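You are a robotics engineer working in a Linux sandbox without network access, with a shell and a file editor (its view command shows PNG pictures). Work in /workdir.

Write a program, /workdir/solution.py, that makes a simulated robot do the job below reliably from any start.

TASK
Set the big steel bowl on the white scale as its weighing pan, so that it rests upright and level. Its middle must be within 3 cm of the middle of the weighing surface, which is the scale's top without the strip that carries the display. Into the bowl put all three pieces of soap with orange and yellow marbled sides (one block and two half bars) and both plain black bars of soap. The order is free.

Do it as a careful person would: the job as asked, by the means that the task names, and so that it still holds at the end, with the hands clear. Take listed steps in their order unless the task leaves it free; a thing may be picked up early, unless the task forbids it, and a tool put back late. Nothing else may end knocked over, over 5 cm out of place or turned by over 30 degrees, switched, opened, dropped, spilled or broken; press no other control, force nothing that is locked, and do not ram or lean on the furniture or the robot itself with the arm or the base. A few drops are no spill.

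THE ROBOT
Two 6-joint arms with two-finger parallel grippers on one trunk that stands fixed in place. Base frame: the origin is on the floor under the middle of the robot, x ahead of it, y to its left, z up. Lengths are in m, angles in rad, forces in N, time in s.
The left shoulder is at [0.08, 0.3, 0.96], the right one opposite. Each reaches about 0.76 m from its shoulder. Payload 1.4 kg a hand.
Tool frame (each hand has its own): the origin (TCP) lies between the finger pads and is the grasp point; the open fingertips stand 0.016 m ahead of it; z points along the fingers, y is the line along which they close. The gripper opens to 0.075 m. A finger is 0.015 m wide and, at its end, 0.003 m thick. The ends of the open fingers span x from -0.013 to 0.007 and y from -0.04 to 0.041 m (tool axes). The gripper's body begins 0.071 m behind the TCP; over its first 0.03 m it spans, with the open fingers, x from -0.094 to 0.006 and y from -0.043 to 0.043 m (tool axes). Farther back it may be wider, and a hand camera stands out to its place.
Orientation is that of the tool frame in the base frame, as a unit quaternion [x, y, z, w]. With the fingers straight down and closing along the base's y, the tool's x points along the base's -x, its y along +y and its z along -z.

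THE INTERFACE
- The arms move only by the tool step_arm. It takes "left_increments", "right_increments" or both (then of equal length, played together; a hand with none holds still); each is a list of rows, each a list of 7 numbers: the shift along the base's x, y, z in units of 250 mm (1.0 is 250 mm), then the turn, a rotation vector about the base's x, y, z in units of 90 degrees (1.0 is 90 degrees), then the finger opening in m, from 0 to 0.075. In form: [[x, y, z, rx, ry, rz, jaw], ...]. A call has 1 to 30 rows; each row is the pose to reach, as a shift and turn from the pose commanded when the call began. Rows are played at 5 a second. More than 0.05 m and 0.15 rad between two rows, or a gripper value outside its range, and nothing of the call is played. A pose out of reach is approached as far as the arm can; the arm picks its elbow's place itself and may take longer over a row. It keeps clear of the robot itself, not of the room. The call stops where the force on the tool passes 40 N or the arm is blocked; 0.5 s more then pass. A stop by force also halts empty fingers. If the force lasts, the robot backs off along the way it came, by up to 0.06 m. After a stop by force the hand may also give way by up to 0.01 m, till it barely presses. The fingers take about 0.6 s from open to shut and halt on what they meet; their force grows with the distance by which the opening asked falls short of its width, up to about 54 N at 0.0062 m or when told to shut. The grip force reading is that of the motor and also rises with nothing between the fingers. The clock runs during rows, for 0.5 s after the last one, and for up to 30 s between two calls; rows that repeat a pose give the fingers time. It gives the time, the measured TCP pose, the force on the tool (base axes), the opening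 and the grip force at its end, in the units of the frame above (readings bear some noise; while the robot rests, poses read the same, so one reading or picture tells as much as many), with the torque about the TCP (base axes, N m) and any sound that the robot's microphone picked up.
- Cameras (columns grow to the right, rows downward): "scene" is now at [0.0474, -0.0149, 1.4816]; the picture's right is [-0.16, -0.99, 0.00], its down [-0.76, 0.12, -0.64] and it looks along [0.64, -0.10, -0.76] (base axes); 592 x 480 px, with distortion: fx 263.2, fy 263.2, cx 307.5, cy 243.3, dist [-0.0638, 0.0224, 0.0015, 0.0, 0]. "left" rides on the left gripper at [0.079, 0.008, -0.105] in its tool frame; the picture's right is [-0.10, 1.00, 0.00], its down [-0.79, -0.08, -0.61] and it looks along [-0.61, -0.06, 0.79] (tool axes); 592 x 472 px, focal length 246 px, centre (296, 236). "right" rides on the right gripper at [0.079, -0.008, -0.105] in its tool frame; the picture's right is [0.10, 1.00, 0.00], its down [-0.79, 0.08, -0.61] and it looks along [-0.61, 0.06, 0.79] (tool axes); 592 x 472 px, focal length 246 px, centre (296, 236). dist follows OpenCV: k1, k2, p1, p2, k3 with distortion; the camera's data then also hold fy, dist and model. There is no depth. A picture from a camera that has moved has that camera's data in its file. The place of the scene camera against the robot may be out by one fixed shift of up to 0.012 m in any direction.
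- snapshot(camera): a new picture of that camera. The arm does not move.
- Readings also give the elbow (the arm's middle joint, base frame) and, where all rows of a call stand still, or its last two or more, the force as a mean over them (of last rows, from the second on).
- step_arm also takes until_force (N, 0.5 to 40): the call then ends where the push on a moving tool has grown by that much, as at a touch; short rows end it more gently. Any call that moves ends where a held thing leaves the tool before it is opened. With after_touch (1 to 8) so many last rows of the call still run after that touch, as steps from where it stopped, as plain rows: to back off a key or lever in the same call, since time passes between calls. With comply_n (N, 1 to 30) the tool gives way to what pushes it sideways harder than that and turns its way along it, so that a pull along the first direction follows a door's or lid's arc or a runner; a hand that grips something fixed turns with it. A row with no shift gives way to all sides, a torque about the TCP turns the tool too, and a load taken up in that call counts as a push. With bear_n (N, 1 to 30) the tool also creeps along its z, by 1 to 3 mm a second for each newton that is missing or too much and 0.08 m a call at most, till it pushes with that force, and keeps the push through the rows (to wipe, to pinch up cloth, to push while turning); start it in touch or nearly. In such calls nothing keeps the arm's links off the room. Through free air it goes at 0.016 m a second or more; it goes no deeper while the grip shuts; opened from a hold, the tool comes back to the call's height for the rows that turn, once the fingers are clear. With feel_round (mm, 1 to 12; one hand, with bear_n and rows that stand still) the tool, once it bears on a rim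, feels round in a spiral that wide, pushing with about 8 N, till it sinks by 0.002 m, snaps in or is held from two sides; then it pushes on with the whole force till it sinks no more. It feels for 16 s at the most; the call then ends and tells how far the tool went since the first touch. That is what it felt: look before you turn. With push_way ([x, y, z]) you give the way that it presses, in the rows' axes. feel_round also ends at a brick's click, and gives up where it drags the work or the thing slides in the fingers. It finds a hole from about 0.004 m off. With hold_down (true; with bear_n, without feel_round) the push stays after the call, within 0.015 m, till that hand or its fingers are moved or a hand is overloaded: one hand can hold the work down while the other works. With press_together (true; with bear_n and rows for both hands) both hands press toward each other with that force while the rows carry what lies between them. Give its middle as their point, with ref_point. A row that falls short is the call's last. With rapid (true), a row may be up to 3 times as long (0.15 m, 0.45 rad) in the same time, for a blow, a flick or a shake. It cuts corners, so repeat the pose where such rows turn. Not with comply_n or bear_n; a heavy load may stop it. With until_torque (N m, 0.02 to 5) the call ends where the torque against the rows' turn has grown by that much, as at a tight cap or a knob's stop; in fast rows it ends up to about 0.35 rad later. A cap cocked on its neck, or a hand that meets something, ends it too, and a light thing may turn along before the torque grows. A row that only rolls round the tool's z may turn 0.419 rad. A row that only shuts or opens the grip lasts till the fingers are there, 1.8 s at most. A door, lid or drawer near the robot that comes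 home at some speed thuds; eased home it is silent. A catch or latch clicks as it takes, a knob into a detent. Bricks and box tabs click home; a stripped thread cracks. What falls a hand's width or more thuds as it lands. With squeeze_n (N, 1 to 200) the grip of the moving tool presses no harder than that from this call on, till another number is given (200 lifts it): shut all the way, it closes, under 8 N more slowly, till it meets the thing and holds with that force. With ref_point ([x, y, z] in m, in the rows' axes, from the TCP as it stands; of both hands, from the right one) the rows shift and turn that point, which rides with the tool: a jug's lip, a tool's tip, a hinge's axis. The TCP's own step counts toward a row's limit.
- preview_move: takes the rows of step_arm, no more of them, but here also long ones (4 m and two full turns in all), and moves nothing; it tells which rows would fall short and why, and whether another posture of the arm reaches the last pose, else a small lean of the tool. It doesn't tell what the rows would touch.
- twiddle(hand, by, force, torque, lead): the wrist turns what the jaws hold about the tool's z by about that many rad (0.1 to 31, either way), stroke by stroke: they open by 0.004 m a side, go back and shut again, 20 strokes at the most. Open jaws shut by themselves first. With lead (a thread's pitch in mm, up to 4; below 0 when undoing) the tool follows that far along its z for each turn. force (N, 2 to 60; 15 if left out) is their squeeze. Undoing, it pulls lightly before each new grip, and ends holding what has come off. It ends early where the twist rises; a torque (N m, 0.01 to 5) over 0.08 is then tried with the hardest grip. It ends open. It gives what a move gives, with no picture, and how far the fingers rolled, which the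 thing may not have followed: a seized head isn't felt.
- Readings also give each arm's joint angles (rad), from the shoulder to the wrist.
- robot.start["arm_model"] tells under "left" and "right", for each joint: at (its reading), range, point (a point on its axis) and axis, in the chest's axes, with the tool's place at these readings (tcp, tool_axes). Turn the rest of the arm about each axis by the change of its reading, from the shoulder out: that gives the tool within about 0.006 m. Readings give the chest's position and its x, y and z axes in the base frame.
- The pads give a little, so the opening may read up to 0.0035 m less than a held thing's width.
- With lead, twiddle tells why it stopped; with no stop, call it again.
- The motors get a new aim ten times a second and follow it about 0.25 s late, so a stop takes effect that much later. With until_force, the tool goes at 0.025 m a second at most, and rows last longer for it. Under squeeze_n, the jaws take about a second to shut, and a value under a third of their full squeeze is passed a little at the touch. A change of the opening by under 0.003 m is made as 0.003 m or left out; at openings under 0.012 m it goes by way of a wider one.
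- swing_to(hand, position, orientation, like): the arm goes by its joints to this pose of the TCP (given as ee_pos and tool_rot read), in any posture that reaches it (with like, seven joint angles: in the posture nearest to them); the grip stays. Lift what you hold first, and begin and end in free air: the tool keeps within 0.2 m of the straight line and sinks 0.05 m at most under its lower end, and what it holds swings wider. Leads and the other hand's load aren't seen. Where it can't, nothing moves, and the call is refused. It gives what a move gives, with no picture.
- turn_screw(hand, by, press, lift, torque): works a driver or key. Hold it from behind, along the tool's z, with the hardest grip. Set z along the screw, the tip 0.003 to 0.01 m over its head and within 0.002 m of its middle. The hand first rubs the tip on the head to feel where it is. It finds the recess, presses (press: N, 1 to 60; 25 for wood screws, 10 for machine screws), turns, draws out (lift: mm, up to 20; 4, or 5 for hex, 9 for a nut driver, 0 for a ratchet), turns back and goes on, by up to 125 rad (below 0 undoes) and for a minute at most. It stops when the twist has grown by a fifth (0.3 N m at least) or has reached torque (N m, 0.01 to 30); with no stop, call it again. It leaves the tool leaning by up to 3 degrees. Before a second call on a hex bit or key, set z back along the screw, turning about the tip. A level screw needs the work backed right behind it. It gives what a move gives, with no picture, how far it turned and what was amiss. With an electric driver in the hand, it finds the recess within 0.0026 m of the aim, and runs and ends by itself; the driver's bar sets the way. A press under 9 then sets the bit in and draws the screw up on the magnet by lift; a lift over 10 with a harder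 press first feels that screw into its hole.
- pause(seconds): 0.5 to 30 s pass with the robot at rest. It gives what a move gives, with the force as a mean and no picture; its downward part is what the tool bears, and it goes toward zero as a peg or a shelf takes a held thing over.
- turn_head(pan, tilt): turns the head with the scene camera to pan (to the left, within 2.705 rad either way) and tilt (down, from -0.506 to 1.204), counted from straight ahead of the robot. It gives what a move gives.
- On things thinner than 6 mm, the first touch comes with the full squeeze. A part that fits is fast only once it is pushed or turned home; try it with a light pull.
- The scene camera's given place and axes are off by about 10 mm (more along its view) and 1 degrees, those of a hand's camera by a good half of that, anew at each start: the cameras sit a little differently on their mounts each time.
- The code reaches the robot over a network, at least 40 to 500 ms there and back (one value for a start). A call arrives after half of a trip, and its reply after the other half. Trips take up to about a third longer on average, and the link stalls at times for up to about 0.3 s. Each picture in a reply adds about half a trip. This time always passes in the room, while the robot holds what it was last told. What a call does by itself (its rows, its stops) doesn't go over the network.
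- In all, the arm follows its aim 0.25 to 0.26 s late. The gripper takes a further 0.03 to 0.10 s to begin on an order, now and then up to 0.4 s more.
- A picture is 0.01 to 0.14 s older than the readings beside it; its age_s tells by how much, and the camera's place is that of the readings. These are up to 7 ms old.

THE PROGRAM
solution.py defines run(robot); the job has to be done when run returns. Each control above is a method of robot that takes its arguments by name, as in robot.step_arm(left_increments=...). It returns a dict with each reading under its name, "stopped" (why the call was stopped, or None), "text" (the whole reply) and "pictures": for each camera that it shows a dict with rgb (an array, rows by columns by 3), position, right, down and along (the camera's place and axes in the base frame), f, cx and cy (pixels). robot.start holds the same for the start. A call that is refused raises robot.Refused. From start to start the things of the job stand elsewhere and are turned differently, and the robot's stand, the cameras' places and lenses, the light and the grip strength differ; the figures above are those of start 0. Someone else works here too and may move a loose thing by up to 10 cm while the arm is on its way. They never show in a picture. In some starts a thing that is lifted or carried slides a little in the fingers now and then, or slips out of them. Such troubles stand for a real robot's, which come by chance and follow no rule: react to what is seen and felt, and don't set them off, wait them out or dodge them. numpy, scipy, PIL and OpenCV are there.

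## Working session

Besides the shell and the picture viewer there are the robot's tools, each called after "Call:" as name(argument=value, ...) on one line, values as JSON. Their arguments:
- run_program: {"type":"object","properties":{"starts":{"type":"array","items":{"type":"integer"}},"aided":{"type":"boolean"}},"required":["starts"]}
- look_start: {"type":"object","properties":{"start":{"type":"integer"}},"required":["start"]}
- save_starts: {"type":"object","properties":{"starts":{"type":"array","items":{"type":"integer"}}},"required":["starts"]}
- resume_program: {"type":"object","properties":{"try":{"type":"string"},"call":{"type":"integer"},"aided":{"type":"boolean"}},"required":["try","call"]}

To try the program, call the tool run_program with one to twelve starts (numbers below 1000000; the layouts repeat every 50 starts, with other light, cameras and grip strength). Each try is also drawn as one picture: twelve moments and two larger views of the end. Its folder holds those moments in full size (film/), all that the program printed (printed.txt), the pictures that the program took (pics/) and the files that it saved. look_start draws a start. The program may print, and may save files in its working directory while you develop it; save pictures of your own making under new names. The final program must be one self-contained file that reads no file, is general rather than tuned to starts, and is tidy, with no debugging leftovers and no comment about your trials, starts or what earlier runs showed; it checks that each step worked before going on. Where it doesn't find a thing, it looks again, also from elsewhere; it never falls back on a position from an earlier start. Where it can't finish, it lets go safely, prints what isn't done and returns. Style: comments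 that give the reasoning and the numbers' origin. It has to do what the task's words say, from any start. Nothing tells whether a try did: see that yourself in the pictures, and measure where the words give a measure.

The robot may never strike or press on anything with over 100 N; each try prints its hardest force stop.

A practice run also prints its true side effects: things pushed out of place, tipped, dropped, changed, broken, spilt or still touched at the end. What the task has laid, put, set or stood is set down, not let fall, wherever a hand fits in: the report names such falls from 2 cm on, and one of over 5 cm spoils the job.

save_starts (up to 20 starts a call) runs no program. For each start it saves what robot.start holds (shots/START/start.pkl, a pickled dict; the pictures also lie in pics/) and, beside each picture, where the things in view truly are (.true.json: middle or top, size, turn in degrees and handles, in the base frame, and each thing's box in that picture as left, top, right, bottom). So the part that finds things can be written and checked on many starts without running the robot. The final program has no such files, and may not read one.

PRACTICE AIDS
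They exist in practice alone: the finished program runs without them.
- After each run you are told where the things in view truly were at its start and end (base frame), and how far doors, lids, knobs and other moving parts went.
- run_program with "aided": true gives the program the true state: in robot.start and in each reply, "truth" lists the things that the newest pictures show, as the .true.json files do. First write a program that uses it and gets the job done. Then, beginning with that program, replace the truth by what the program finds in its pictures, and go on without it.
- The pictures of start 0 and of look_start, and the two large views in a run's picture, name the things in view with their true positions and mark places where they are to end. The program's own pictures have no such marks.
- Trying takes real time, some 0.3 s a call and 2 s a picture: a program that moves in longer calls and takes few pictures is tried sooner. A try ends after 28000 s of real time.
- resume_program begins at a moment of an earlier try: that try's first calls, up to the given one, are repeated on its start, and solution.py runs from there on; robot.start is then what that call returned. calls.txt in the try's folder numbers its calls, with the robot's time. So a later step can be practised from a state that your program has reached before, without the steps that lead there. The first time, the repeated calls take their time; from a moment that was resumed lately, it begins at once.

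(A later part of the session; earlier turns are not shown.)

```bash
cd /workdir; sed -n 120,185p src/p2.py; cat src/p3.py
```

```text
        if blur not in self.edges:
            widen = np.ones((2 * blur - 1,) * 2, np.uint8)
            self.edges[blur] = np.array([cv2.GaussianBlur(cv2.dilate(way, widen), (0, 0), blur)
                                         for way in self.edges[0]])
        first, second = self.pixels(first), self.pixels(second)
        step, pixels = second - first, (first + second) / 2
        way = np.round(np.arctan2(step[..., 0], -step[..., 1]) * self.WAYS / np.pi) % self.WAYS
        seen = self.at(self.seen, pixels)
        rows, columns = self.seen.shape
        pixels[..., 1] += way * rows
        return self.at(self.edges[blur].reshape(-1, columns), pixels) * seen, seen


def weighted(values, weights, doubt=0.0):
    """Weighted mean; doubt adds weight that counts as zero, so a sliver in sight proves little."""
    return (values * weights).sum(-1) / (weights.sum(-1) + doubt + 1e-12)


def unit_box():
    """Pieces of the edges and points of the faces of a unit cube, with the faces they belong to."""
    normals = np.vstack([np.eye(3), -np.eye(3)])
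    edges, faces = [], []
    for a, b in itertools.combinations(range(6), 2):
        way = abs(np.cross(normals[a], normals[b]))
        if way.any():
            edges += [((normals[a] + normals[b]) / 2 + t * way, way, a, b) for t in np.linspace(-0.38, 0.38, 8)]
    for a, s, t in itertools.product(range(6), (-0.3, 0, 0.3), (-0.3, 0, 0.3)):
        faces.append((normals[a] / 2 + s * normals[(a + 1) % 3] + t * normals[(a + 2) % 3], a))
    return [normals] + [np.array(column) for rows in (edges, faces) for column in zip(*rows)]


NORMALS, EDGE_AT, EDGE_WAY, EDGE_FACE_A, EDGE_FACE_B, FACE_AT, FACE_OF = unit_box()


def colour_of(box):
    return box.kind.split()[0]


def face_colours(view, box, centre, axes):
    """For points on the faces of a box at each of these poses: how well the colour fits there, and
    what share of the box's picture the point stands for (none if it is hidden)."""
    eye = np.einsum('ni,nij->nj', view.position - centre, axes)
    area = np.maximum(eye @ NORMALS.T - np.tile(box.size, 2) / 2, 1e-9)[:, FACE_OF] / box.size[FACE_OF % 3]
    pixels = view.pixels(placed(FACE_AT * box.size, centre, axes))
    fitting = view.at(view.colours[colour_of(box)], pixels)
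    if colour_of(box) == 'marbled':                            # the crust is the block's end, a half bar's narrow side
        crusted = FACE_OF % 3 == np.argsort(box.size)[2 if box.kind == 'marbled block' else 1]
        fitting = np.max([fitting, view.at(view.colours['crust'], pixels) * np.where(crusted, 0.9, 0.2),
                          view.at(view.colours['swirled'], pixels) * 0.8 * (~crusted & (FACE_OF == 2))], 0)
    return fitting, area / area.sum(1, keepdims=True) * view.at(view.seen, pixels)


def box_score(view, box, centre, axes, blur):
    """How well a box fits at each of these poses: its edges, and its colour inside but not just around it."""
    eye = np.einsum('ni,nij->nj', view.position - centre, axes)
    facing = eye @ NORMALS.T > np.tile(box.size, 2) / 2
    a, b = facing[:, EDGE_FACE_A], facing[:, EDGE_FACE_B]
    share = (EDGE_WAY @ box.size) * np.sqrt(1.01 - np.square(eye / length(eye)[:, None] @ EDGE_WAY.T))
    ends = [placed((EDGE_AT + end * EDGE_WAY) * box.size, centre, axes) for end in (-0.02, 0.02)]
    strength, seen = view.along(*ends, blur)
    edges = weighted(strength, share * (a | b) * seen, 0.1 * (share * (a | b)).sum(1))
    pixels = view.pixels(placed(EDGE_AT * (box.size + 0.012), centre, axes))
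    around = weighted(view.at(view.colours[colour_of(box)], pixels), share * (a ^ b) * view.at(view.seen, pixels))
    return edges + 0.5 * (weighted(*face_colours(view, box, centre, axes), 0.1) - around)


# ----------------------------------------------------------------------------- kinematics

# Link lengths and joint ranges, as the robot's arm model gives them.
UPPER_ARM, FOREARM, ELBOW_KINK, WRIST_LINK = 0.264, np.hypot(0.245, 0.06), np.arctan2(0.06, 0.245), 0.074
SHOULDER_OUT = 0.02
WRIST_TO_TCP = np.array([0.044, 0.0, 0.1663])
WRIST_RANGE = np.array([1.535, 1.535, 2.059])                  # pitch, yaw and roll, either way
POINTING_AHEAD = np.array([[0.0, 0.0, 1.0], [0.0, 1.0, 0.0], [-1.0, 0.0, 0.0]])


def shoulder(side):
    return np.array([0.06, 0.3 * side, 0.96])


def joints_for(side, position, axes):
    """The six joint angles for a pose, and the length by which the arm could still stretch."""
    x, z = axes[..., 0], axes[..., 2]
    wrist = position - axes @ WRIST_TO_TCP - shoulder(side)
    swing = np.arctan2(wrist[..., 1], wrist[..., 0])
    c, s = np.cos(swing), np.sin(swing)
    pitch = np.arctan2(-z[..., 2], z[..., 0] * c + z[..., 1] * s)
    yaw = np.arcsin(np.clip(z[..., 1] * c - z[..., 0] * s, -1, 1))
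    out = np.hypot(wrist[..., 0], wrist[..., 1]) - SHOULDER_OUT - WRIST_LINK * np.cos(pitch)
    up = wrist[..., 2] + WRIST_LINK * np.sin(pitch)
    span = np.hypot(out, up)
    bend = np.arccos(np.clip((span ** 2 - UPPER_ARM ** 2 - FOREARM ** 2) / (2 * UPPER_ARM * FOREARM), -1, 1))
    lift = np.arctan2(out, up) - np.arctan2(FOREARM * np.sin(bend), UPPER_ARM + FOREARM * np.cos(bend))
    unrolled = -vector(np.sin(pitch) * c, np.sin(pitch) * s, np.cos(pitch))
    roll = np.arctan2((np.cross(unrolled, x) * z).sum(-1), (unrolled * x).sum(-1))
    flex = pitch - (lift + bend + ELBOW_KINK - np.pi / 2)
    return np.stack([swing, lift, bend, flex, yaw, roll], -1), UPPER_ARM + FOREARM - span


def pose_for(side, joints):
    swing, lift, bend, flex, yaw, roll = np.moveaxis(joints, -1, 0)
    pitch = lift + bend + ELBOW_KINK + flex - np.pi / 2
    out = SHOULDER_OUT + UPPER_ARM * np.sin(lift) + FOREARM * np.sin(lift + bend) + WRIST_LINK * np.cos(pitch)
    up = UPPER_ARM * np.cos(lift) + FOREARM * np.cos(lift + bend) - WRIST_LINK * np.sin(pitch)
    axes = about(2, swing) @ about(1, pitch) @ about(2, yaw) @ POINTING_AHEAD @ about(2, roll)
    return shoulder(side) + vector(out * np.cos(swing), out * np.sin(swing), up) + axes @ WRIST_TO_TCP, axes


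def joint_slack(joints):
    """What is left of the tightest joint's range, at 0.1 m per rad so that it compares with lengths.
    The pitch, which is often near its stop, may meet it some degrees before its reading says so."""
    wrist = WRIST_RANGE - (0.06, 0, 0) - abs(joints[..., 3:])
    return 0.1 * np.minimum(wrist.min(-1), 1.19 - abs(joints[..., 2] - 1.45))


def sensitivity(side, joints):
    """How the hand shifts and turns with each of the six joints, and with two shifts of the whole arm."""
    (position, axes), (moved, turned) = pose_for(side, joints), pose_for(side, joints + 1e-5 * np.eye(6))
    return np.c_[np.c_[moved - position, turn_between(axes, turned)].T / 1e-5, np.eye(6, 3), np.eye(6, 3)]


@functools.lru_cache(maxsize=8)
def hand_shape(opening):
    """The hand as spheres in the tool frame: centres and radii. The first FINGER_SPHERES are fingers."""
    spheres = []
    for way in (1, -1):
        for t in (0, 0.1, 0.2, 0.32, 0.45, 0.6, 0.8, 1):        # from the tip of the wedge to its base
            radius = 0.0015 + 0.009 * t ** 1.5
            front, back = 0.006 - 0.002 * t - radius, -0.003 - 0.087 * t + radius
            spheres += [(x, way * (opening / 2 + radius), 0.015 - 0.076 * t, radius)
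                        for x in (front, (front + back) / 2, back)]
    spheres += [(x, y, -0.086, 0.017) for x in (-0.079, -0.044, -0.009) for y in (-0.03, -0.01, 0.01, 0.03)]
    spheres += [(-0.044, 0, z, 0.035) for z in (-0.12, -0.145, -0.17)]                     # wrist
    spheres += [(x, 0, -0.123 + 0.12 * x, 0.007) for x in np.arange(-0.005, 0.07, 0.01)]   # camera stalk
    spheres += [(0.085, 0, -0.113, 0.021)]                                                 # camera
    spheres = np.array(spheres)
    return spheres[:, :3], spheres[:, 3]


FINGER_SPHERES = 48
# The finger's outline as its own camera sees it: x, distance outside the pad's face, z.
FINGER_OUTLINE = np.array([[-41, 0, -38], [-7.3, 0, 12], [8, 0.8, 14.5], [8.3, 7.2, -17.3], [6.5, 19.4, -41]]) / 1000


# ------------------------------------------------------------------------------------ arms

class Arm:
    """One arm. It is told true poses and allows for how far its readings were seen to be off."""

    def __init__(self, robot, name):
        self.robot, self.name, self.side = robot, name, 1 if name == 'left' else -1
        self.note(robot.start)
        self.aim = self.reading                                # the pose last commanded
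        self.opening = OPEN                                    # the opening last commanded
        self.load = np.zeros((0, 3))                           # points of what it holds, tool frame
        self.parted = self.load                                # where the last load left the hand
        self.held_width = 0.0
        self.origin, self.trail = [], []                       # joints where it lifted the load, and commands since
        self.head_error = np.zeros(2), 0.013                   # of the head camera in x and y, and its doubt
        self.forget()
        picture, (position, axes) = robot.start['pictures'][name], self.reading
        self.camera_at = (picture['position'] - position) @ axes
        self.camera_axes = axes.T @ np.array([picture[way] for way in ('right', 'down', 'along')]).T
        self.calibrate_camera(picture)

    def forget(self):
        """Start afresh with the errors: an offset of each joint, a shift of the arm against the room
        as the head camera sees it, and a further shift against the thing at hand. The joints may be
        3 degrees off each, but in such a way that the TCP is out by only some millimetres at the
        bench's edge."""
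        self.errors, self.covariance = np.zeros(12), np.diag(np.square([0.05] * 6 + [0] * 6))
        self.learn(sensitivity(self.side, np.array([0, 0.6, 0.8, 1.3, 0, 0]))[:3], np.zeros(3), 0.005 ** 2 * np.eye(3))
        self.errors[6:8], self.covariance[6:8, 6:8] = self.head_error[0], self.head_error[1] ** 2 * np.eye(2)

    def change_target(self):
        """Each thing has its own error of place, which says nothing about the next one's."""
        self.errors[9:] = self.covariance[9:] = self.covariance[:, 9:] = 0
        self.covariance[9:, 9:] = np.diag(np.square([0.005, 0.005, 0.002]))

    def learn(self, slopes, miss, noise):
        """A Kalman filter's update from three measures that depend on the errors with these slopes."""
        gain = self.covariance @ slopes.T @ np.linalg.inv(slopes @ self.covariance @ slopes.T + noise)
        self.errors = self.errors + gain @ miss
        self.covariance = self.covariance - gain @ slopes @ self.covariance

    def note(self, reply):
        self.reading = (np.array(reply[self.name + '_ee_pos']),
                        Rotation.from_quat(reply[self.name + '_tool_rot']).as_matrix())
        self.joints = joints_for(self.side, *self.reading)[0]
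        self.width = reply[self.name + '_gripper_width']

    def pose_at(self, joints):
        """Where the hand truly is when its joints read like this."""
        position, axes = pose_for(self.side, joints + self.errors[:6])
        return position + self.errors[6:9] + self.errors[9:], axes

    def joints_at(self, position, axes):
        """What the joints read at a true pose, and how far within the arm's reach it lies."""
        joints, spare = joints_for(self.side, position - self.errors[6:9] - self.errors[9:], axes)
        joints -= self.errors[:6]
        return joints, np.minimum(spare, joint_slack(joints))

    @property
    def pose(self):
        return self.pose_at(self.joints)

    @property
    def slopes(self):
        return sensitivity(self.side, self.joints + self.errors[:6])

    @property
    def doubt(self):
        """How far the hand may be shifted and turned from its pose, as standard deviations."""
        return np.sqrt(np.diag(self.slopes @ self.covariance @ self.slopes.T))

    @property
    def holding(self):
        return len(self.load) > 0

    def slack(self, position, axes):
        return self.joints_at(position, axes)[1]

    def body(self, position, axes, opening):
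        """The spheres of the hand at a pose, and two for the wrist's motor, which stands out ahead."""
        centres, radii = hand_shape(opening)
        wrist = position - axes @ WRIST_TO_TCP
        ahead = np.cross(axes[..., 2], np.cross(UP, wrist - shoulder(self.side)))
        motor = wrist[..., None, :] + (ahead / length(ahead)[..., None])[..., None, :] * [[0.04], [0.08]]
        return np.concatenate([placed(centres, position, axes), motor], -2), np.r_[radii, 0.035, 0.035]

    def within_reach(self, position, axes):
        """The nearest command (as read) that the joints allow: the robot ends a call at any other.
        The elbow stays bent by 15 degrees, as a straighter arm reads its friction as a large force."""
        joints, spare = joints_for(self.side, position, axes)
        if spare < 0.0045:
            outward = position - axes @ WRIST_TO_TCP - shoulder(self.side) + WRIST_LINK * UP
            joints, _ = joints_for(self.side, position - outward / length(outward) * (0.0045 - spare), axes)
        joints[3:] = np.clip(joints[3:], 0.01 - WRIST_RANGE, WRIST_RANGE - 0.01)
        return pose_for(self.side, joints)

    def eased(self, position, axes):
        """A pose to look from. High and far out, the wrist can't point the fingers as steeply down."""
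        sideways = np.cross(position - shoulder(self.side), UP)
        choices = rotation(np.linspace(0, 0.5, 26)[:, None] * sideways / length(sideways)) @ axes
        return position, choices[np.minimum(self.slack(position, choices), 0.008).argmax()]

    def play(self, poses, pace=0.03, hold=0):
        """Command poses (as read) in turn, at most pace per row; hold adds rows at the last one."""
        path = [self.aim]
        for position, axes in (self.within_reach(*pose) for pose in poses):
            start, start_axes = path[-1]
            turn = turn_between(start_axes, axes)
            count = int(np.ceil(max(length(position - start) / pace, length(turn) / (4 * pace), 0.01)))
            path += [(start + (position - start) * k / count, rotation(turn * k / count) @ start_axes)
                     for k in range(1, count + 1)]
        path = path[1:] + path[-1:] * hold
        while path:
            part, path = path[:30], path[30:]
            rows = [[*(position - self.aim[0]) / 0.25, *turn_between(self.aim[1], axes) / (np.pi / 2), self.opening]
                    for position, axes in part]
            reply = self.robot.step_arm(**{self.name + '_increments': rows})
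            self.note(reply)
            # After a stop or a row out of reach the robot counts on from where the hand is.
            short = 'out of reach' in reply['text']
            self.aim = self.reading if reply['stopped'] or short else part[-1]
            # Empty fingers read 0. A load that has only slid, even to the bowl's 6 mm lip, is still held.
            if self.holding and (self.width < 0.002 or 'left the tool' in reply['text']):
                self.part_with_load()
                raise Setback('the load slipped out of the fingers')
            if reply['stopped']:
                raise Setback('the arm was stopped: %s' % reply['stopped'])
            done = 1 + np.argmin([length(pose[0] - self.aim[0]) for pose in part]) if short else len(part)
            self.trail += part[:done]
            if short and part[done:] + path:
                return self.play(part[done:] + path, pace)

    def set_opening(self, opening, ease=0.0):
        """Move the fingers; ease shifts the command meanwhile, so that the arm stops pressing."""
        self.opening = float(np.clip(opening, 0, OPEN))
        self.play([(self.aim[0] + ease, self.aim[1])], hold=4)

    def move(self, position, axes, pace=0.015, tolerance=0.002):
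        """Go straight to a pose and work off the sag and the friction, which are up to 2 cm."""
        goal, goal_axes = pose_for(self.side, self.joints_at(position, axes)[0])
        for attempt in range(5):
            miss, turn = goal - self.reading[0], turn_between(self.reading[1], goal_axes)
            if attempt and length(miss) < tolerance * (1 + attempt / 4) and length(turn) < 0.025:
                break
            gain = 0.8 if attempt else 1.0
            # The arm is a spring of about 0.3 N per mm: these bounds keep a blocked hand near 10 N.
            lead = np.clip(self.aim[0] + gain * miss - goal, -0.022, (0.025, 0.022, 0.06))
            lead_turn = np.clip(turn_between(goal_axes, rotation(gain * turn) @ self.aim[1]), -0.12, 0.12)
            self.play([(goal + lead, rotation(lead_turn) @ goal_axes)], pace)

    def approach(self, position, axes):
        """Move in between things, and go no farther if the hand doesn't get there."""
        self.move(position, axes, 0.01)
        if length(position - self.pose[0]) > 0.007:
            raise Setback("something is in the hand's way")

    def feel(self, way, distance, press=0.009):
        """Step along a way till the hand falls behind its command by press; gives by how much it has.

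        The force readings drown in the joints' friction, but a light touch holds the soft arm back.
        A free hand mostly keeps its lag to within 4 mm, once the first step has taken up the friction.
        A sticking shoulder may add up to 11 mm, but unlike a touch it does not push the hand aside.
        """
        start, lags = self.reading[0], []
        while (self.reading[0] - start) @ way < distance and len(lags) < distance / 0.005 + 5:
            self.play([(self.aim[0] + 0.005 * way, self.aim[1])])
            lags.append(self.aim[0] - self.reading[0])
            behind = lags[-1] - np.median(lags[:4], 0)
            if behind @ way > press and length(behind) > press + 0.003:
                break
        return max(behind @ way, 0)

    def take(self, points, width):
        """Shut the fingers on a thing, given by its points, and check its width between them."""
        opening = self.opening
        self.set_opening(0)
        found = self.width
        if abs(found - width) > 0.011:
            self.set_opening(opening)
            raise Setback('the fingers shut to %.0f mm instead of %.0f mm' % (1000 * found, 1000 * width))
        position, axes = self.pose
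        self.load, self.held_width = (points - position) @ axes, found
        self.origin, self.trail = [self.joints], []

    def lift(self, position, axes):
        self.move(position, axes, 0.01, 0.006)
        self.origin, self.trail = self.origin + [self.joints], []

    def part_with_load(self):
        self.load, self.parted = self.load[:0], placed(self.load, *self.pose)

    def let_go(self, ease=0.0):
        """Open by 9 mm a side: enough to free the load, and little to push its neighbours with."""
        self.part_with_load()
        self.set_opening(self.held_width + 0.018, ease)

    def back_out(self):
        """Return the load along the way it came, and rise between straight up and the fingers' line."""
        if self.holding:
            self.play(self.trail[::-1], 0.02)
            for joints in self.origin[::-1]:
                self.move(*self.pose_at(joints), 0.01, 0.003)
            self.let_go()
        way = UP - self.aim[1][:, 2]
        self.play([(self.aim[0] + way / way[2] * np.clip(1.1 - self.aim[0][2], 0, 0.11), self.aim[1])], 0.015)

    def travel(self, position, axes, room):
        """Go to a pose in an arc that keeps the hand and its load clear of the room's things."""
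        first, last = self.joints, self.joints_at(position, axes)[0]
        coarse = np.r_[0:FINGER_SPHERES:4, 2:FINGER_SPHERES:7, FINGER_SPHERES:FINGER_SPHERES + 23:2, -3:0]
        t = (1 - np.cos(np.linspace(0, np.pi, 21))) / 2         # closer together near both ends
        # The arc is the joints' straight way plus three bows. The wrist keeps the hand's attitude
        # against the bows of the three big joints, and has one bow of its own.
        keeping = np.c_[np.eye(3), [0, -1, -1], np.zeros((3, 2))]
        bows = np.array([np.outer(np.sin(waves * np.pi * t), joints) for waves, some in
                         ((1, keeping), (2, keeping), (3, keeping), (1, np.eye(6)[3:])) for joints in some])

        def arcs(trials):
            return first + np.outer(t, last - first) + np.tensordot(trials, bows, 1)

        def cost(trials):
            joints = arcs(trials)
            at, turned = self.pose_at(joints)
            points, radii = self.body(at, turned, max(self.width, self.opening))
            points, radii = points[..., coarse, :], radii[coarse]
            gaps = (room.clearances(points) - radii).min(-1)
            steps, risk = length(np.diff(at, axis=1)), 0
            if self.holding:
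                gaps = np.vstack([gaps, room.clearances(placed(self.load, at, turned), nearer_stock=0.02).min(-1)])
                risk = room.drop_risk(at + turned @ self.load.mean(0))[:, 1:]
            # 35 mm covers the sag, a load that droops, and the corners that the lagging arm cuts.
            # From what is nearer than that at an end, the hand only has to draw away steadily.
            drawing_away = [gaps[..., end] + 0.3 * length(at - at[:, end]) for end in ([0], [-1])]
            margins = np.minimum(0.035, np.minimum(*drawing_away))
            return ((steps * (1 + risk) + 6 * steps ** 2).sum(1) + 400 * np.square(short_of(margins, gaps)).sum((0, 2))
                    + 30 * short_of(0.006, joint_slack(joints)).sum(1) + 0.15 * np.square(trials).sum(1)
                    + 3 * short_of(min(0.3, first[2], last[2]), joints[..., 2]).sum(1))

        raised = np.zeros(12)
        raised[1] = -0.2 * min(1, 8 * length(position - self.pose[0]))
        best, _ = minimise(cost, raised, np.repeat([0.14, 0.07, 0.04, 0.14], 3), 20, 150)
        path = list(zip(*pose_for(self.side, arcs(best)[1:])))
        self.play([(at + 0.006 * UP, turned) for at, turned in path])       # the arm hangs about 6 mm low

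    def look(self):
        """A view from the hand's camera, squared with the room, with the hand and its load masked."""
        view = View(self.robot.snapshot(camera=self.name)['pictures'][self.name], self.camera_at, self.camera_axes)
        centres, radii = hand_shape(self.width)
        lumps = centres[:, None] + radii[:, None, None] * NORMALS
        half, palm = FINGER_SPHERES // 2, CORNERS * (0.1, 0.12, 0.04) - (0.04, 0, 0.076)
        for part in (lumps[:half], lumps[half:FINGER_SPHERES], palm, self.load):
            if len(part):
                view.hide(part.reshape(-1, 3), 4)
        # From one look to the next the joints' play and the links' bending change.
        self.covariance = self.covariance + np.diag(np.square([0.003] * 6 + [0.0005] * 3 + [0.003, 0.003, 0.001]))
        view.axes = self.pose[1] @ self.camera_axes
        self.learn(self.slopes[3:], view.squaring_turn(self.doubt[3:] + 0.008), 0.01 ** 2 * np.eye(3))
        position, axes = self.pose
        view.position, view.axes = position + axes @ self.camera_at, axes @ self.camera_axes
        return view

    def calibrate_camera(self, picture):
        """Find where the camera really sits, from the open fingers in a picture: it may be 8 mm off."""
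        view = View(picture, self.camera_at, self.camera_axes)
        t = np.linspace(0, len(FINGER_OUTLINE) - 1, 41)
        line = np.array([np.interp(t, range(len(FINGER_OUTLINE)), part) for part in FINGER_OUTLINE.T]).T
        fingers = np.array([(line + (0, OPEN / 2, 0)) * (1, way, 1) for way in (1, -1)])
        ends = fingers[:, :-1].reshape(-1, 3), fingers[:, 1:].reshape(-1, 3)
        best = np.zeros(3)
        for blur, spread in ((3, 0.005), (0, 0.0015)):
            best, lowest = minimise(lambda some: -view.along(*(end - some[:, None] for end in ends), blur)[0].mean(1),
                                    best, [spread] * 3, 8, 400)
        if -lowest > 0.3:                                      # the fingers score 0.4 to 0.65
            self.camera_at = self.camera_at + best

    def locate(self, pivot, score, loose=False):
        """Fit a thing that is expected at pivot to the hand's view. It stands level at a known
        height, unless it is loose: then its lean may be some degrees off.

        score(centres, turns, blur) rates poses of the thing. Gives the score, the rotation that
        it has turned by, and how far from its expected place it shows against the fingers.
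        """
        doubt = np.r_[self.doubt[:3] + (0.005, 0.005, 0.002), 0.008, 0.008, 0.12]
        doubt += loose * np.array([0.001, 0.001, 0.002, 0.04, 0.04, 0.02])

        def cost(blur):
            return lambda some: (0.008 * np.square(some / doubt).sum(1)
                                 - score(pivot + some[:, :3], rotation(some[:, 3:]), blur))

        tipping = 1 if loose else 0.3
        spreads = [doubt * (scale, scale, 1, tipping, tipping, scale) for scale in (0.5, 1, 1.5, 2.5)]
        coarse = [minimise(cost(4), np.zeros(6), spread, 6, 400)[0] for spread in spreads]
        middle = [minimise(cost(2), start, doubt * 0.5, 7, 200)[0] for start in coarse]
        best, _ = min((minimise(cost(0), start, doubt * 0.25, 8, 200) for start in middle), key=lambda fit: fit[1])
        best, lowest = minimise(cost(0), best, doubt * 0.15, 12, 200)
        if loose:
            return -lowest, rotation(best[3:]), best[:3]
        # What a level thing seems to lean by is the hand's own error.
        return -lowest, about(2, best[5]), best[:3] + np.cross(best[3:] * (1, 1, 0), self.pose[0] - pivot)
```

```bash
cd /workdir; cat src/p4.py
```

```text
# -------------------------------------------------------------------------------- planning

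class Room:
    """What is known of the bench: its front edge, the scale, the bowl and the soap."""

    def __init__(self):
        self.front = self.scale = self.bowl = None
        self.pieces, self.pile = [], []                        # on the bench, and in the bowl
        self.view = None                                       # the head's last view of it all
        self.settled = []                                      # the pieces when nothing was amiss
        self.background = None                                 # the view then, without them

    @property
    def pan(self):
        """The middle of the weighing surface."""
        return self.scale.centre + self.scale.axes @ (-DISPLAY_STRIP / 2, 0, SCALE[2] / 2)

    def put_bowl(self, bowl):
        """The bowl is here now, and the pile has come with it."""
        for piece in self.pile:
            piece.centre += bowl.foot - self.bowl.foot
        self.bowl = bowl

    def without(self, *pieces):
        rest = copy.copy(self)
        rest.pieces = [piece for piece in self.pieces if piece not in pieces]
        return rest

    def strayed(self, piece):
        """Whether a piece lies away from where there was one when nothing was amiss."""
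        distances = [length(piece.centre - old.centre) for old in self.settled if old.kind == piece.kind]
        return min(distances, default=0) > 0.012

    def level_at(self, places, up_to=BENCH):
        """The height of what a thing would stand on at these places. Of the soap, only what is this low counts."""
        level = BENCH
        for thing in [self.scale] + [piece for piece in self.pieces if piece.top <= up_to]:
            over = thing.gap(vector(places[..., 0], places[..., 1], thing.centre[2])) < 0
            level = np.maximum(level, over * thing.top)
        return level

    def has_room_for(self, box):
        """Whether a box would be clear of the bowl, and not fall off the bench."""
        return box.centre[0] > self.front + 0.007 and self.bowl.outside(box.corners()).min() > -0.008

    def unlikely(self, box):
        """A discount for a box that would reach into another piece, or lean with nothing to lean on."""
        skin = box.skin()
        overlap = max([0] + [(piece.gap(skin) < -0.003).mean() for piece in self.pieces])
        raised = skin[skin[:, 2] > box.bottom + 0.012]
        nearest = min(gap(raised).min() for gap in (self.gap_to_things, self.stock_gap))
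        return 1.5 * overlap + box.leans * 0.25 * ramp(nearest, 0.008, 0.025) + (not self.has_room_for(box))

    def bowl_at(self, places):
        """How the bowl stands with its foot at these x and y. Beside the scale's edge it leans away."""
        places = vector(places[..., 0], places[..., 1], self.scale.centre[2])
        local = (places - self.scale.centre) @ self.scale.axes
        away = (local - np.clip(local, -SCALE / 2, SCALE / 2)) @ self.scale.axes.T
        reach = length(away)
        lean = (reach > 0) * short_of(SCALE[2], np.interp(reach, BOWL_R, BOWL_Z)) / (reach + BOWL_R[1])
        places[..., 2] = self.level_at(places) + BOWL_R[1] * lean
        return Bowl(places, rotation(np.cross(UP, away) * (lean / (reach + 1e-9))[..., None]))

    def gap_to_things(self, points):
        things = [self.scale, self.bowl] + self.pieces + self.pile
        return functools.reduce(np.minimum, (thing.gap(points) for thing in things))

    def gap(self, points):
        return np.minimum(points[..., 2] - BENCH, self.gap_to_things(points))

    def pile_gap(self, points):
        """Distance from what a piece would come to lie on in the bowl."""
        return np.min([self.bowl.above_floor(points)] + [piece.gap(points) for piece in self.pile], 0)

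    def drop_risk(self, points):
        """What harm a piece could do that slipped here. It should be low, and over the bowl or the middle
        of the free strip, from where it reaches neither the floor nor the stock. Next to the bowl it
        has to be high, but there the strip is wider."""
        apart = length((points - self.bowl.foot)[..., :2])
        aside = points[..., 0] - self.front - 0.058 - 0.044 * ramp(apart, 0.25, 0.19)
        return 10 * (points[..., 2] - BENCH) + ramp(apart, 0.07, 0.11) * np.maximum(-80 * aside, 40 * aside)

    def stock_gap(self, points):
        """Distance from where other soap may stand: anywhere behind the strip, but not by the bowl.
        Within 25 cm of the pan the strip is 6 cm wider."""
        before = self.front + STOCK_FROM - points[..., 0]
        to_pan, to_bowl = (length((points - middle)[..., :2]) for middle in (self.pan, self.bowl.foot))
        return np.max([before, np.minimum(before + 0.06, 0.25 - to_pan), 0.17 - to_bowl,
                       points[..., 2] - BENCH - STOCK_HEIGHT], 0)

    def clearances(self, points, nearer_stock=0.0):
        """Distances from what a passing hand must avoid: the things, the stock, and the bowl as a solid."""
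        return np.array([self.gap(points), self.stock_gap(points) + nearer_stock, 3 * self.bowl.outside(points)])


class Reach:
    """Where the hand takes or leaves a thing of some width, and the straight way back from there."""

    def __init__(self, position, axes, back, width, cost=0.0, opening=OPEN):
        self.position, self.axes, self.back, self.width, self.cost = position, axes, back, width, cost
        self.opening = opening

    def pose(self, away=0.0, up=0.0):
        return self.position + away * self.back + up * UP, self.axes

    def turn(self, pivot, turn):
        self.position = pivot + turn @ (self.position - pivot)
        self.axes, self.back = turn @ self.axes, turn @ self.back


NEAR, STAND_OFF = 0.033, 0.06        # the fingertips are just clear of a piece, and well clear of it


def plan_grip(arm, room, piece, quarter, lean, play):
    """A grip with the fingers heading along one of the piece's four level directions.

    lean is the tilt wished for. Leaning forward, the hand takes the near end and can lay the
    piece down flat; leaning back, it takes the far end and the piece hangs deep into the bowl.
    play is the room between each open finger and the piece.
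    """
    frame = piece.axes @ about(2, quarter * np.pi / 2)
    run, width = piece.size[quarter % 2], piece.size[1 - quarter % 2]
    under = [other for other in room.pieces if other.gap(piece.centre - UP * (piece.size[2] / 2 + 0.005)) < 0]
    others, skin = room.without(piece, *under), piece.skin()[::3]
    opening, in_stock = min(OPEN, width + 2 * play), max(0, 0.003 - room.stock_gap(skin).min())
    # One that has strayed among the stock may lie right against it.
    behind = piece.corners()[:, 0].max() + 0.004 if in_stock and room.strayed(piece) else np.inf
    wish = np.array([lean, 0, 0, -np.sign(lean) * max(0, run / 2 - 0.019),
                     max(0, piece.size[2] / 2 - 0.014), lean * 0.6])

    def unpack(trials):
        tilt, bank, skew, along, height, slope = trials.T
        along = np.clip(along, 0.011 - run / 2, run / 2 - 0.011)
        return (piece.centre + vector(along, 0, height) @ frame.T, frame @ hand_axes(skew, tilt, bank),
                frame @ hand_axes(skew, slope, bank) @ -UP)

    def cost(trials):
        position, axes, back = unpack(trials)
        total = abs(trials - wish) @ (0.02, 0.05, 0.04, 0.6, 0.4, 0.005)
        # The fingertips must reach far enough down the piece, but not to what it lies on.
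        tips = placed(hand_shape(width)[0][:FINGER_SPHERES], position - piece.centre, axes) @ frame[:, 2]
        tips = piece.size[2] / 2 + tips.reshape(len(trials), 2, -1).min(2)
        total += 4 * short_of(0.007, tips.min(1)) + 4 * short_of(tips.max(1), piece.size[2] - 0.014)
        total += 4 * short_of(abs(trials[:, 3]), run / 2 - 0.014) + short_of(abs(trials[:, 1:3]), 0.27).sum(1)
        total += short_of(abs(trials[:, 5]), 0.7)
        for away in (0, NEAR, STAND_OFF):
            at = position + away * back
            points, radii = arm.body(at, axes, opening)
            finger = np.arange(len(radii)) < FINGER_SPHERES
            margin = np.where(finger & (points[..., 2] < piece.top), 0.003, 0.016)
            total += 6 * short_of(0.01, arm.slack(at, axes))
            total += 4 * short_of(margin + radii, others.gap(points)).max(1)
            total += 4 * short_of(0.016, others.bowl.gap(points) - radii).max(1)
            total += 3 * short_of(0.006 + radii, piece.gap(points)).max(1)
            for other in under:
                total += 2 * short_of(0.01 + radii, other.gap(points))[:, ~finger].max(1)
            # The hand keeps out of where stock may stand. Round a piece that lies deep in there, it can only try to.
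            weight = np.maximum(2 * ramp(piece.gap(points), 0.075, 0.1), 1.5 - 1.3 * ramp(in_stock, 0.02, 0.05))
            total += (weight * short_of(margin + 0.004 + radii, room.stock_gap(points))).max(1)
            over_stock = points[..., 2] - BENCH - STOCK_HEIGHT
            total += 1.5 * short_of(radii, np.maximum(behind - points[..., 0], over_stock)).max(1)
            if away:
                total += 3 * short_of(0.006, others.gap(skin + away * back[:, None] + 0.004 * UP).min(1))
                # The camera has to see the piece from here, past the bowl.
                sight = np.linspace(at + axes @ arm.camera_at, piece.centre, 7, axis=1)
                total += short_of(0.015, room.bowl.outside(sight)).max(1)
        return total

    best, lowest = minimise(cost, wish, [0.3, 0.08, 0.14, 0.008, 0.004, 0.3], 14, 120)
    return Reach(*(part[0] for part in unpack(best[None])), width, lowest - play, opening)


def plan_look(arm, room, piece, heading):
    """A pose over a piece that shows it whole: 18 cm off, in the half of the picture that the fingers leave free."""
    def unpack(trials):
        return piece.centre + trials[..., :3], hand_axes(trials[..., 3], trials[..., 4])

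    def cost(trials):
        position, axes = unpack(trials)
        camera = position + axes @ arm.camera_at
        sight = np.einsum('ni,nij->nj', piece.centre - camera, axes @ arm.camera_axes)
        points, radii = arm.body(position, axes, OPEN)
        return (length(sight - (0, -0.068, 0.167)) + abs(trials[:, 3:] - (heading, 0.3)) @ (0.05, 0.05)
                + 6 * short_of(0.012, arm.slack(position, axes))
                + 4 * short_of(0.025 + radii, room.clearances(points)).max((0, 2))
                + 2 * short_of(0.04, room.bowl.outside(np.linspace(camera, piece.centre, 7, axis=1))).max(1))

    return unpack(minimise(cost, [0, 0, 0.11, heading, 0.3], [0.03, 0.03, 0.03, 0.3, 0.2])[0])


def plan_lift(arm, room, grip):
    """Raise a piece by 4 cm: steeply, so as not to drag it, and away from what hangs over it."""
    x, y = np.mgrid[-0.04:0.041:0.004, -0.04:0.041:0.004].reshape(2, -1)
    shares = np.array([0.4, 0.7, 1])
    at = grip.position + vector(x, y, 0.04)[:, None] * shares[:, None]
    axes = np.broadcast_to(grip.axes, at.shape + (3,))
    points, radii = arm.body(at, axes, arm.width)
    points, radii = np.concatenate([points, placed(arm.load, at, axes)], 2), np.r_[radii, np.zeros(len(arm.load))]
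    things, bowl, stock = ((gap(points) - radii).min(2) for gap in (room.gap, room.bowl.outside, room.stock_gap))
    costs = (3 * short_of(0.025 * shares, things) + 4 * short_of(0.025 * shares, bowl) + short_of(0.01, stock)
             + 6 * short_of(0.006, arm.slack(at, axes))).sum(1)
    costs += 2 * np.maximum(x, 0) * (stock.min(1) < 0.01)     # once at the stock, no farther in
    costs += 0.012 * room.drop_risk(at[:, -1] + grip.axes @ arm.load.mean(0)) + 20 * (x * x + y * y)
    return at[costs.argmin(), -1], grip.axes


FEEL_FROM = 0.045        # the hand feels its way over this length, as the pile is known only roughly


def plan_lay(arm, room, load, width):
    """The pose that brings the middle of a held piece lowest in the bowl.

    Whatever height is left at the release the piece may still slide or topple down. The bowl is
    at the end of the arm's reach, so the hand comes in tilted, its camera outside the rim.
    """
    bowl, middle = room.bowl, load.mean(0)
    lengthwise = np.linalg.svd(load - middle, full_matrices=False)[2][0]
    bearing = np.arctan2(*(bowl.foot - shoulder(arm.side))[1::-1])

    def unpack(trials):
        heading, tilt, roll, slope = trials.T[:4]
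        return (bowl.foot + trials[:, 4:] @ about(2, bearing).T, hand_axes(bearing + heading, tilt) @ about(2, roll),
                hand_axes(bearing + heading, slope) @ -UP)

    def cost(trials):
        position, axes, back = unpack(trials)
        piece = placed(load, position, axes)
        x, y, z = (position + axes @ middle).T
        upright = abs(axes @ lengthwise)[:, 2]
        # Rolled far, one finger would be under the piece; nearly upright, the piece would stay standing.
        total = z - bowl.foot[2] + 0.012 * abs(trials[:, 2]) + 0.3 * short_of(upright, 0.8) + 0.01 * upright
        touch = room.pile_gap(piece).min(1)
        total += 6 * short_of(0, touch) + 0.4 * abs(touch)
        if width < 0.025:                                      # on edge atop the pile, it would tip the next one off
            for other in room.pile:
                total += 1.5 * short_of(0.02, other.gap(vector(x, y, other.centre[2])))
        # Pressed on its steep wall, the bowl tips at about 2 N.
        total += 2 * short_of(length((piece - bowl.foot)[..., :2]).max(1), 0.095) + short_of(abs(trials[:, 3]), 0.7)
        for away in (0, FEEL_FROM / 2, FEEL_FROM, 0.085, 0.13):
            at = position + away * back
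            points, radii = arm.body(at, axes, width + 0.014)
            total += (6 if away < 0.05 else 1) * short_of(0.008, arm.slack(at, axes))
            total += 4 * short_of(0.008 + radii, bowl.gap(points)).max(1)
            if away < FEEL_FROM:
                total += 2 * short_of(radii, room.without(*room.pieces).gap(points)).max(1)
            if away:
                moved = piece + away * back[:, None]
                total += 3 * short_of(min(away / 2, 0.016), bowl.gap(moved).min(1))
                for other in room.pile:
                    total += 3 * short_of(min(away / 4, 0.015), other.gap(moved).min(1))
        if room.pile:                                          # which may be lower than it is thought
            points, radii = arm.body(position - 0.015 * back, axes, width + 0.014)
            total += short_of(0.003 + radii, bowl.gap(points)).max(1)
        return total

    starts = [[0, 0.8, roll, 0.3, -0.035, across, 0.08] for roll, across in
              ((0, 0), (0, 0.04), (0, -0.04), (1.5, 0), (-1.5, 0))]
    spread = [0.25, 0.15, 0.3, 0.2, 0.02, 0.015, 0.015]
    best, _ = min((minimise(cost, start, spread, 7, 100) for start in starts), key=lambda fit: fit[1])
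    best, lowest = minimise(cost, best, np.multiply(spread, 0.4), 12, 120)
    return Reach(*(part[0] for part in unpack(best[None])), width, lowest)


def room_below(room, lay, load):
    """How far the hand may feel on beyond a planned lay before it, or the piece, meets the bowl."""
    centres, radii = hand_shape(lay.width)
    depths = np.arange(0.008, 0.06, 0.002)
    at = lay.position - depths[:, None] * lay.back
    free = ((room.bowl.gap(placed(centres, at, lay.axes)) - radii).min(1) > 0) & \
           (room.bowl.above_floor(placed(load, at, lay.axes)).min(1) > -0.014)
    return depths[max(0, np.cumprod(free).sum() - 1)]


CRAMPED = 0.2            # a free grip and lay cost 0.04 to 0.14; each mm of overlap adds about 0.01


def plan_transfer(arm, room, piece):
    """Of all ways to grip a piece, the one that is safest to take and lets it down lowest."""
    plays = (0.014, 0.007) if room.strayed(piece) else (0.014,)
    grips = [plan_grip(arm, room, piece, quarter, lean, play)
             for quarter, lean, play in itertools.product(range(4), (0.7, -0.25, -0.7), plays)
             if piece.size[1 - quarter % 2] < OPEN - 0.012]
    best = min(grip.cost for grip in grips)
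    grips = sorted((grip for grip in grips if grip.cost < best + 0.03), key=lambda grip: grip.cost)[:4]
    for grip in grips:
        grip.cost += plan_lay(arm, room, (piece.skin() - grip.position) @ grip.axes, grip.width).cost
    return min(grips, key=lambda grip: grip.cost)


def resting_guess(kind, points, width, room):
    """Where a piece will lie that is let go with these surface points from a grip of this width:
    it comes down flat, then sinks and slides for as long as a slope of 1 in 4 takes it lower."""
    lengthwise = np.linalg.svd(points - points.mean(0), full_matrices=False)[2][0]
    across, tall = sorted(SOAP[kind][1:], key=lambda side: abs(side - width))
    axes = about(2, np.arctan2(*lengthwise[1::-1]))
    piece = Box(kind, points.mean(0) + 0.02 * UP, axes, (SOAP[kind][0], across, tall))
    steps = 0.002 * np.vstack([-UP, FLAT_CIRCLE - UP / 4])
    # Only what lies under its middle part keeps it from tipping off.
    skin = (piece.skin() - piece.centre) * (0.55, 0.55, 1)
    while True:
        gaps = np.minimum(room.pile_gap(skin + piece.centre + steps[:, None]).min(1),
                          room.bowl.above_floor(piece.corners() + steps[:, None]).min(1) + 0.003)
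        if gaps.max() < 0:
            return piece
        piece.centre += steps[0 if gaps[0] >= 0 else gaps.argmax()]


def rim_grip(bowl, bearing, tilt):
    """A grip over the bowl's lip at a bearing from its middle; the way back runs up the wall."""
    outward = bowl.axes @ about(2, bearing)
    wall = outward @ about(1, 0.22)                            # the wall leans out by about 13 degrees
    return Reach(bowl.rim + 0.122 * outward[..., 0] - 0.026 * wall[..., 2], wall @ hand_axes(np.pi / 2, tilt),
                 wall[..., 2], width=0.014)


def plan_carry(arm, bowl, goal):
    """Bearings of the grip where the bowl is taken and set down, and the hand's tilt."""
    def cost(trials):
        total = abs(trials - (-1.75, -1.75, 0.72)) @ (0.01, 0.01, 0.06)
        for standing, bearing in ((bowl, trials[:, 0]), (goal, trials[:, 1])):
            for away in (0, 0.08):
                total += 3 * short_of(0.025, arm.slack(*rim_grip(standing, bearing, trials[:, 2]).pose(away)))
        return total
    return minimise(cost, [-1.75, -1.75, 0.72], [0.3, 0.3, 0.1], 8)[0]
```

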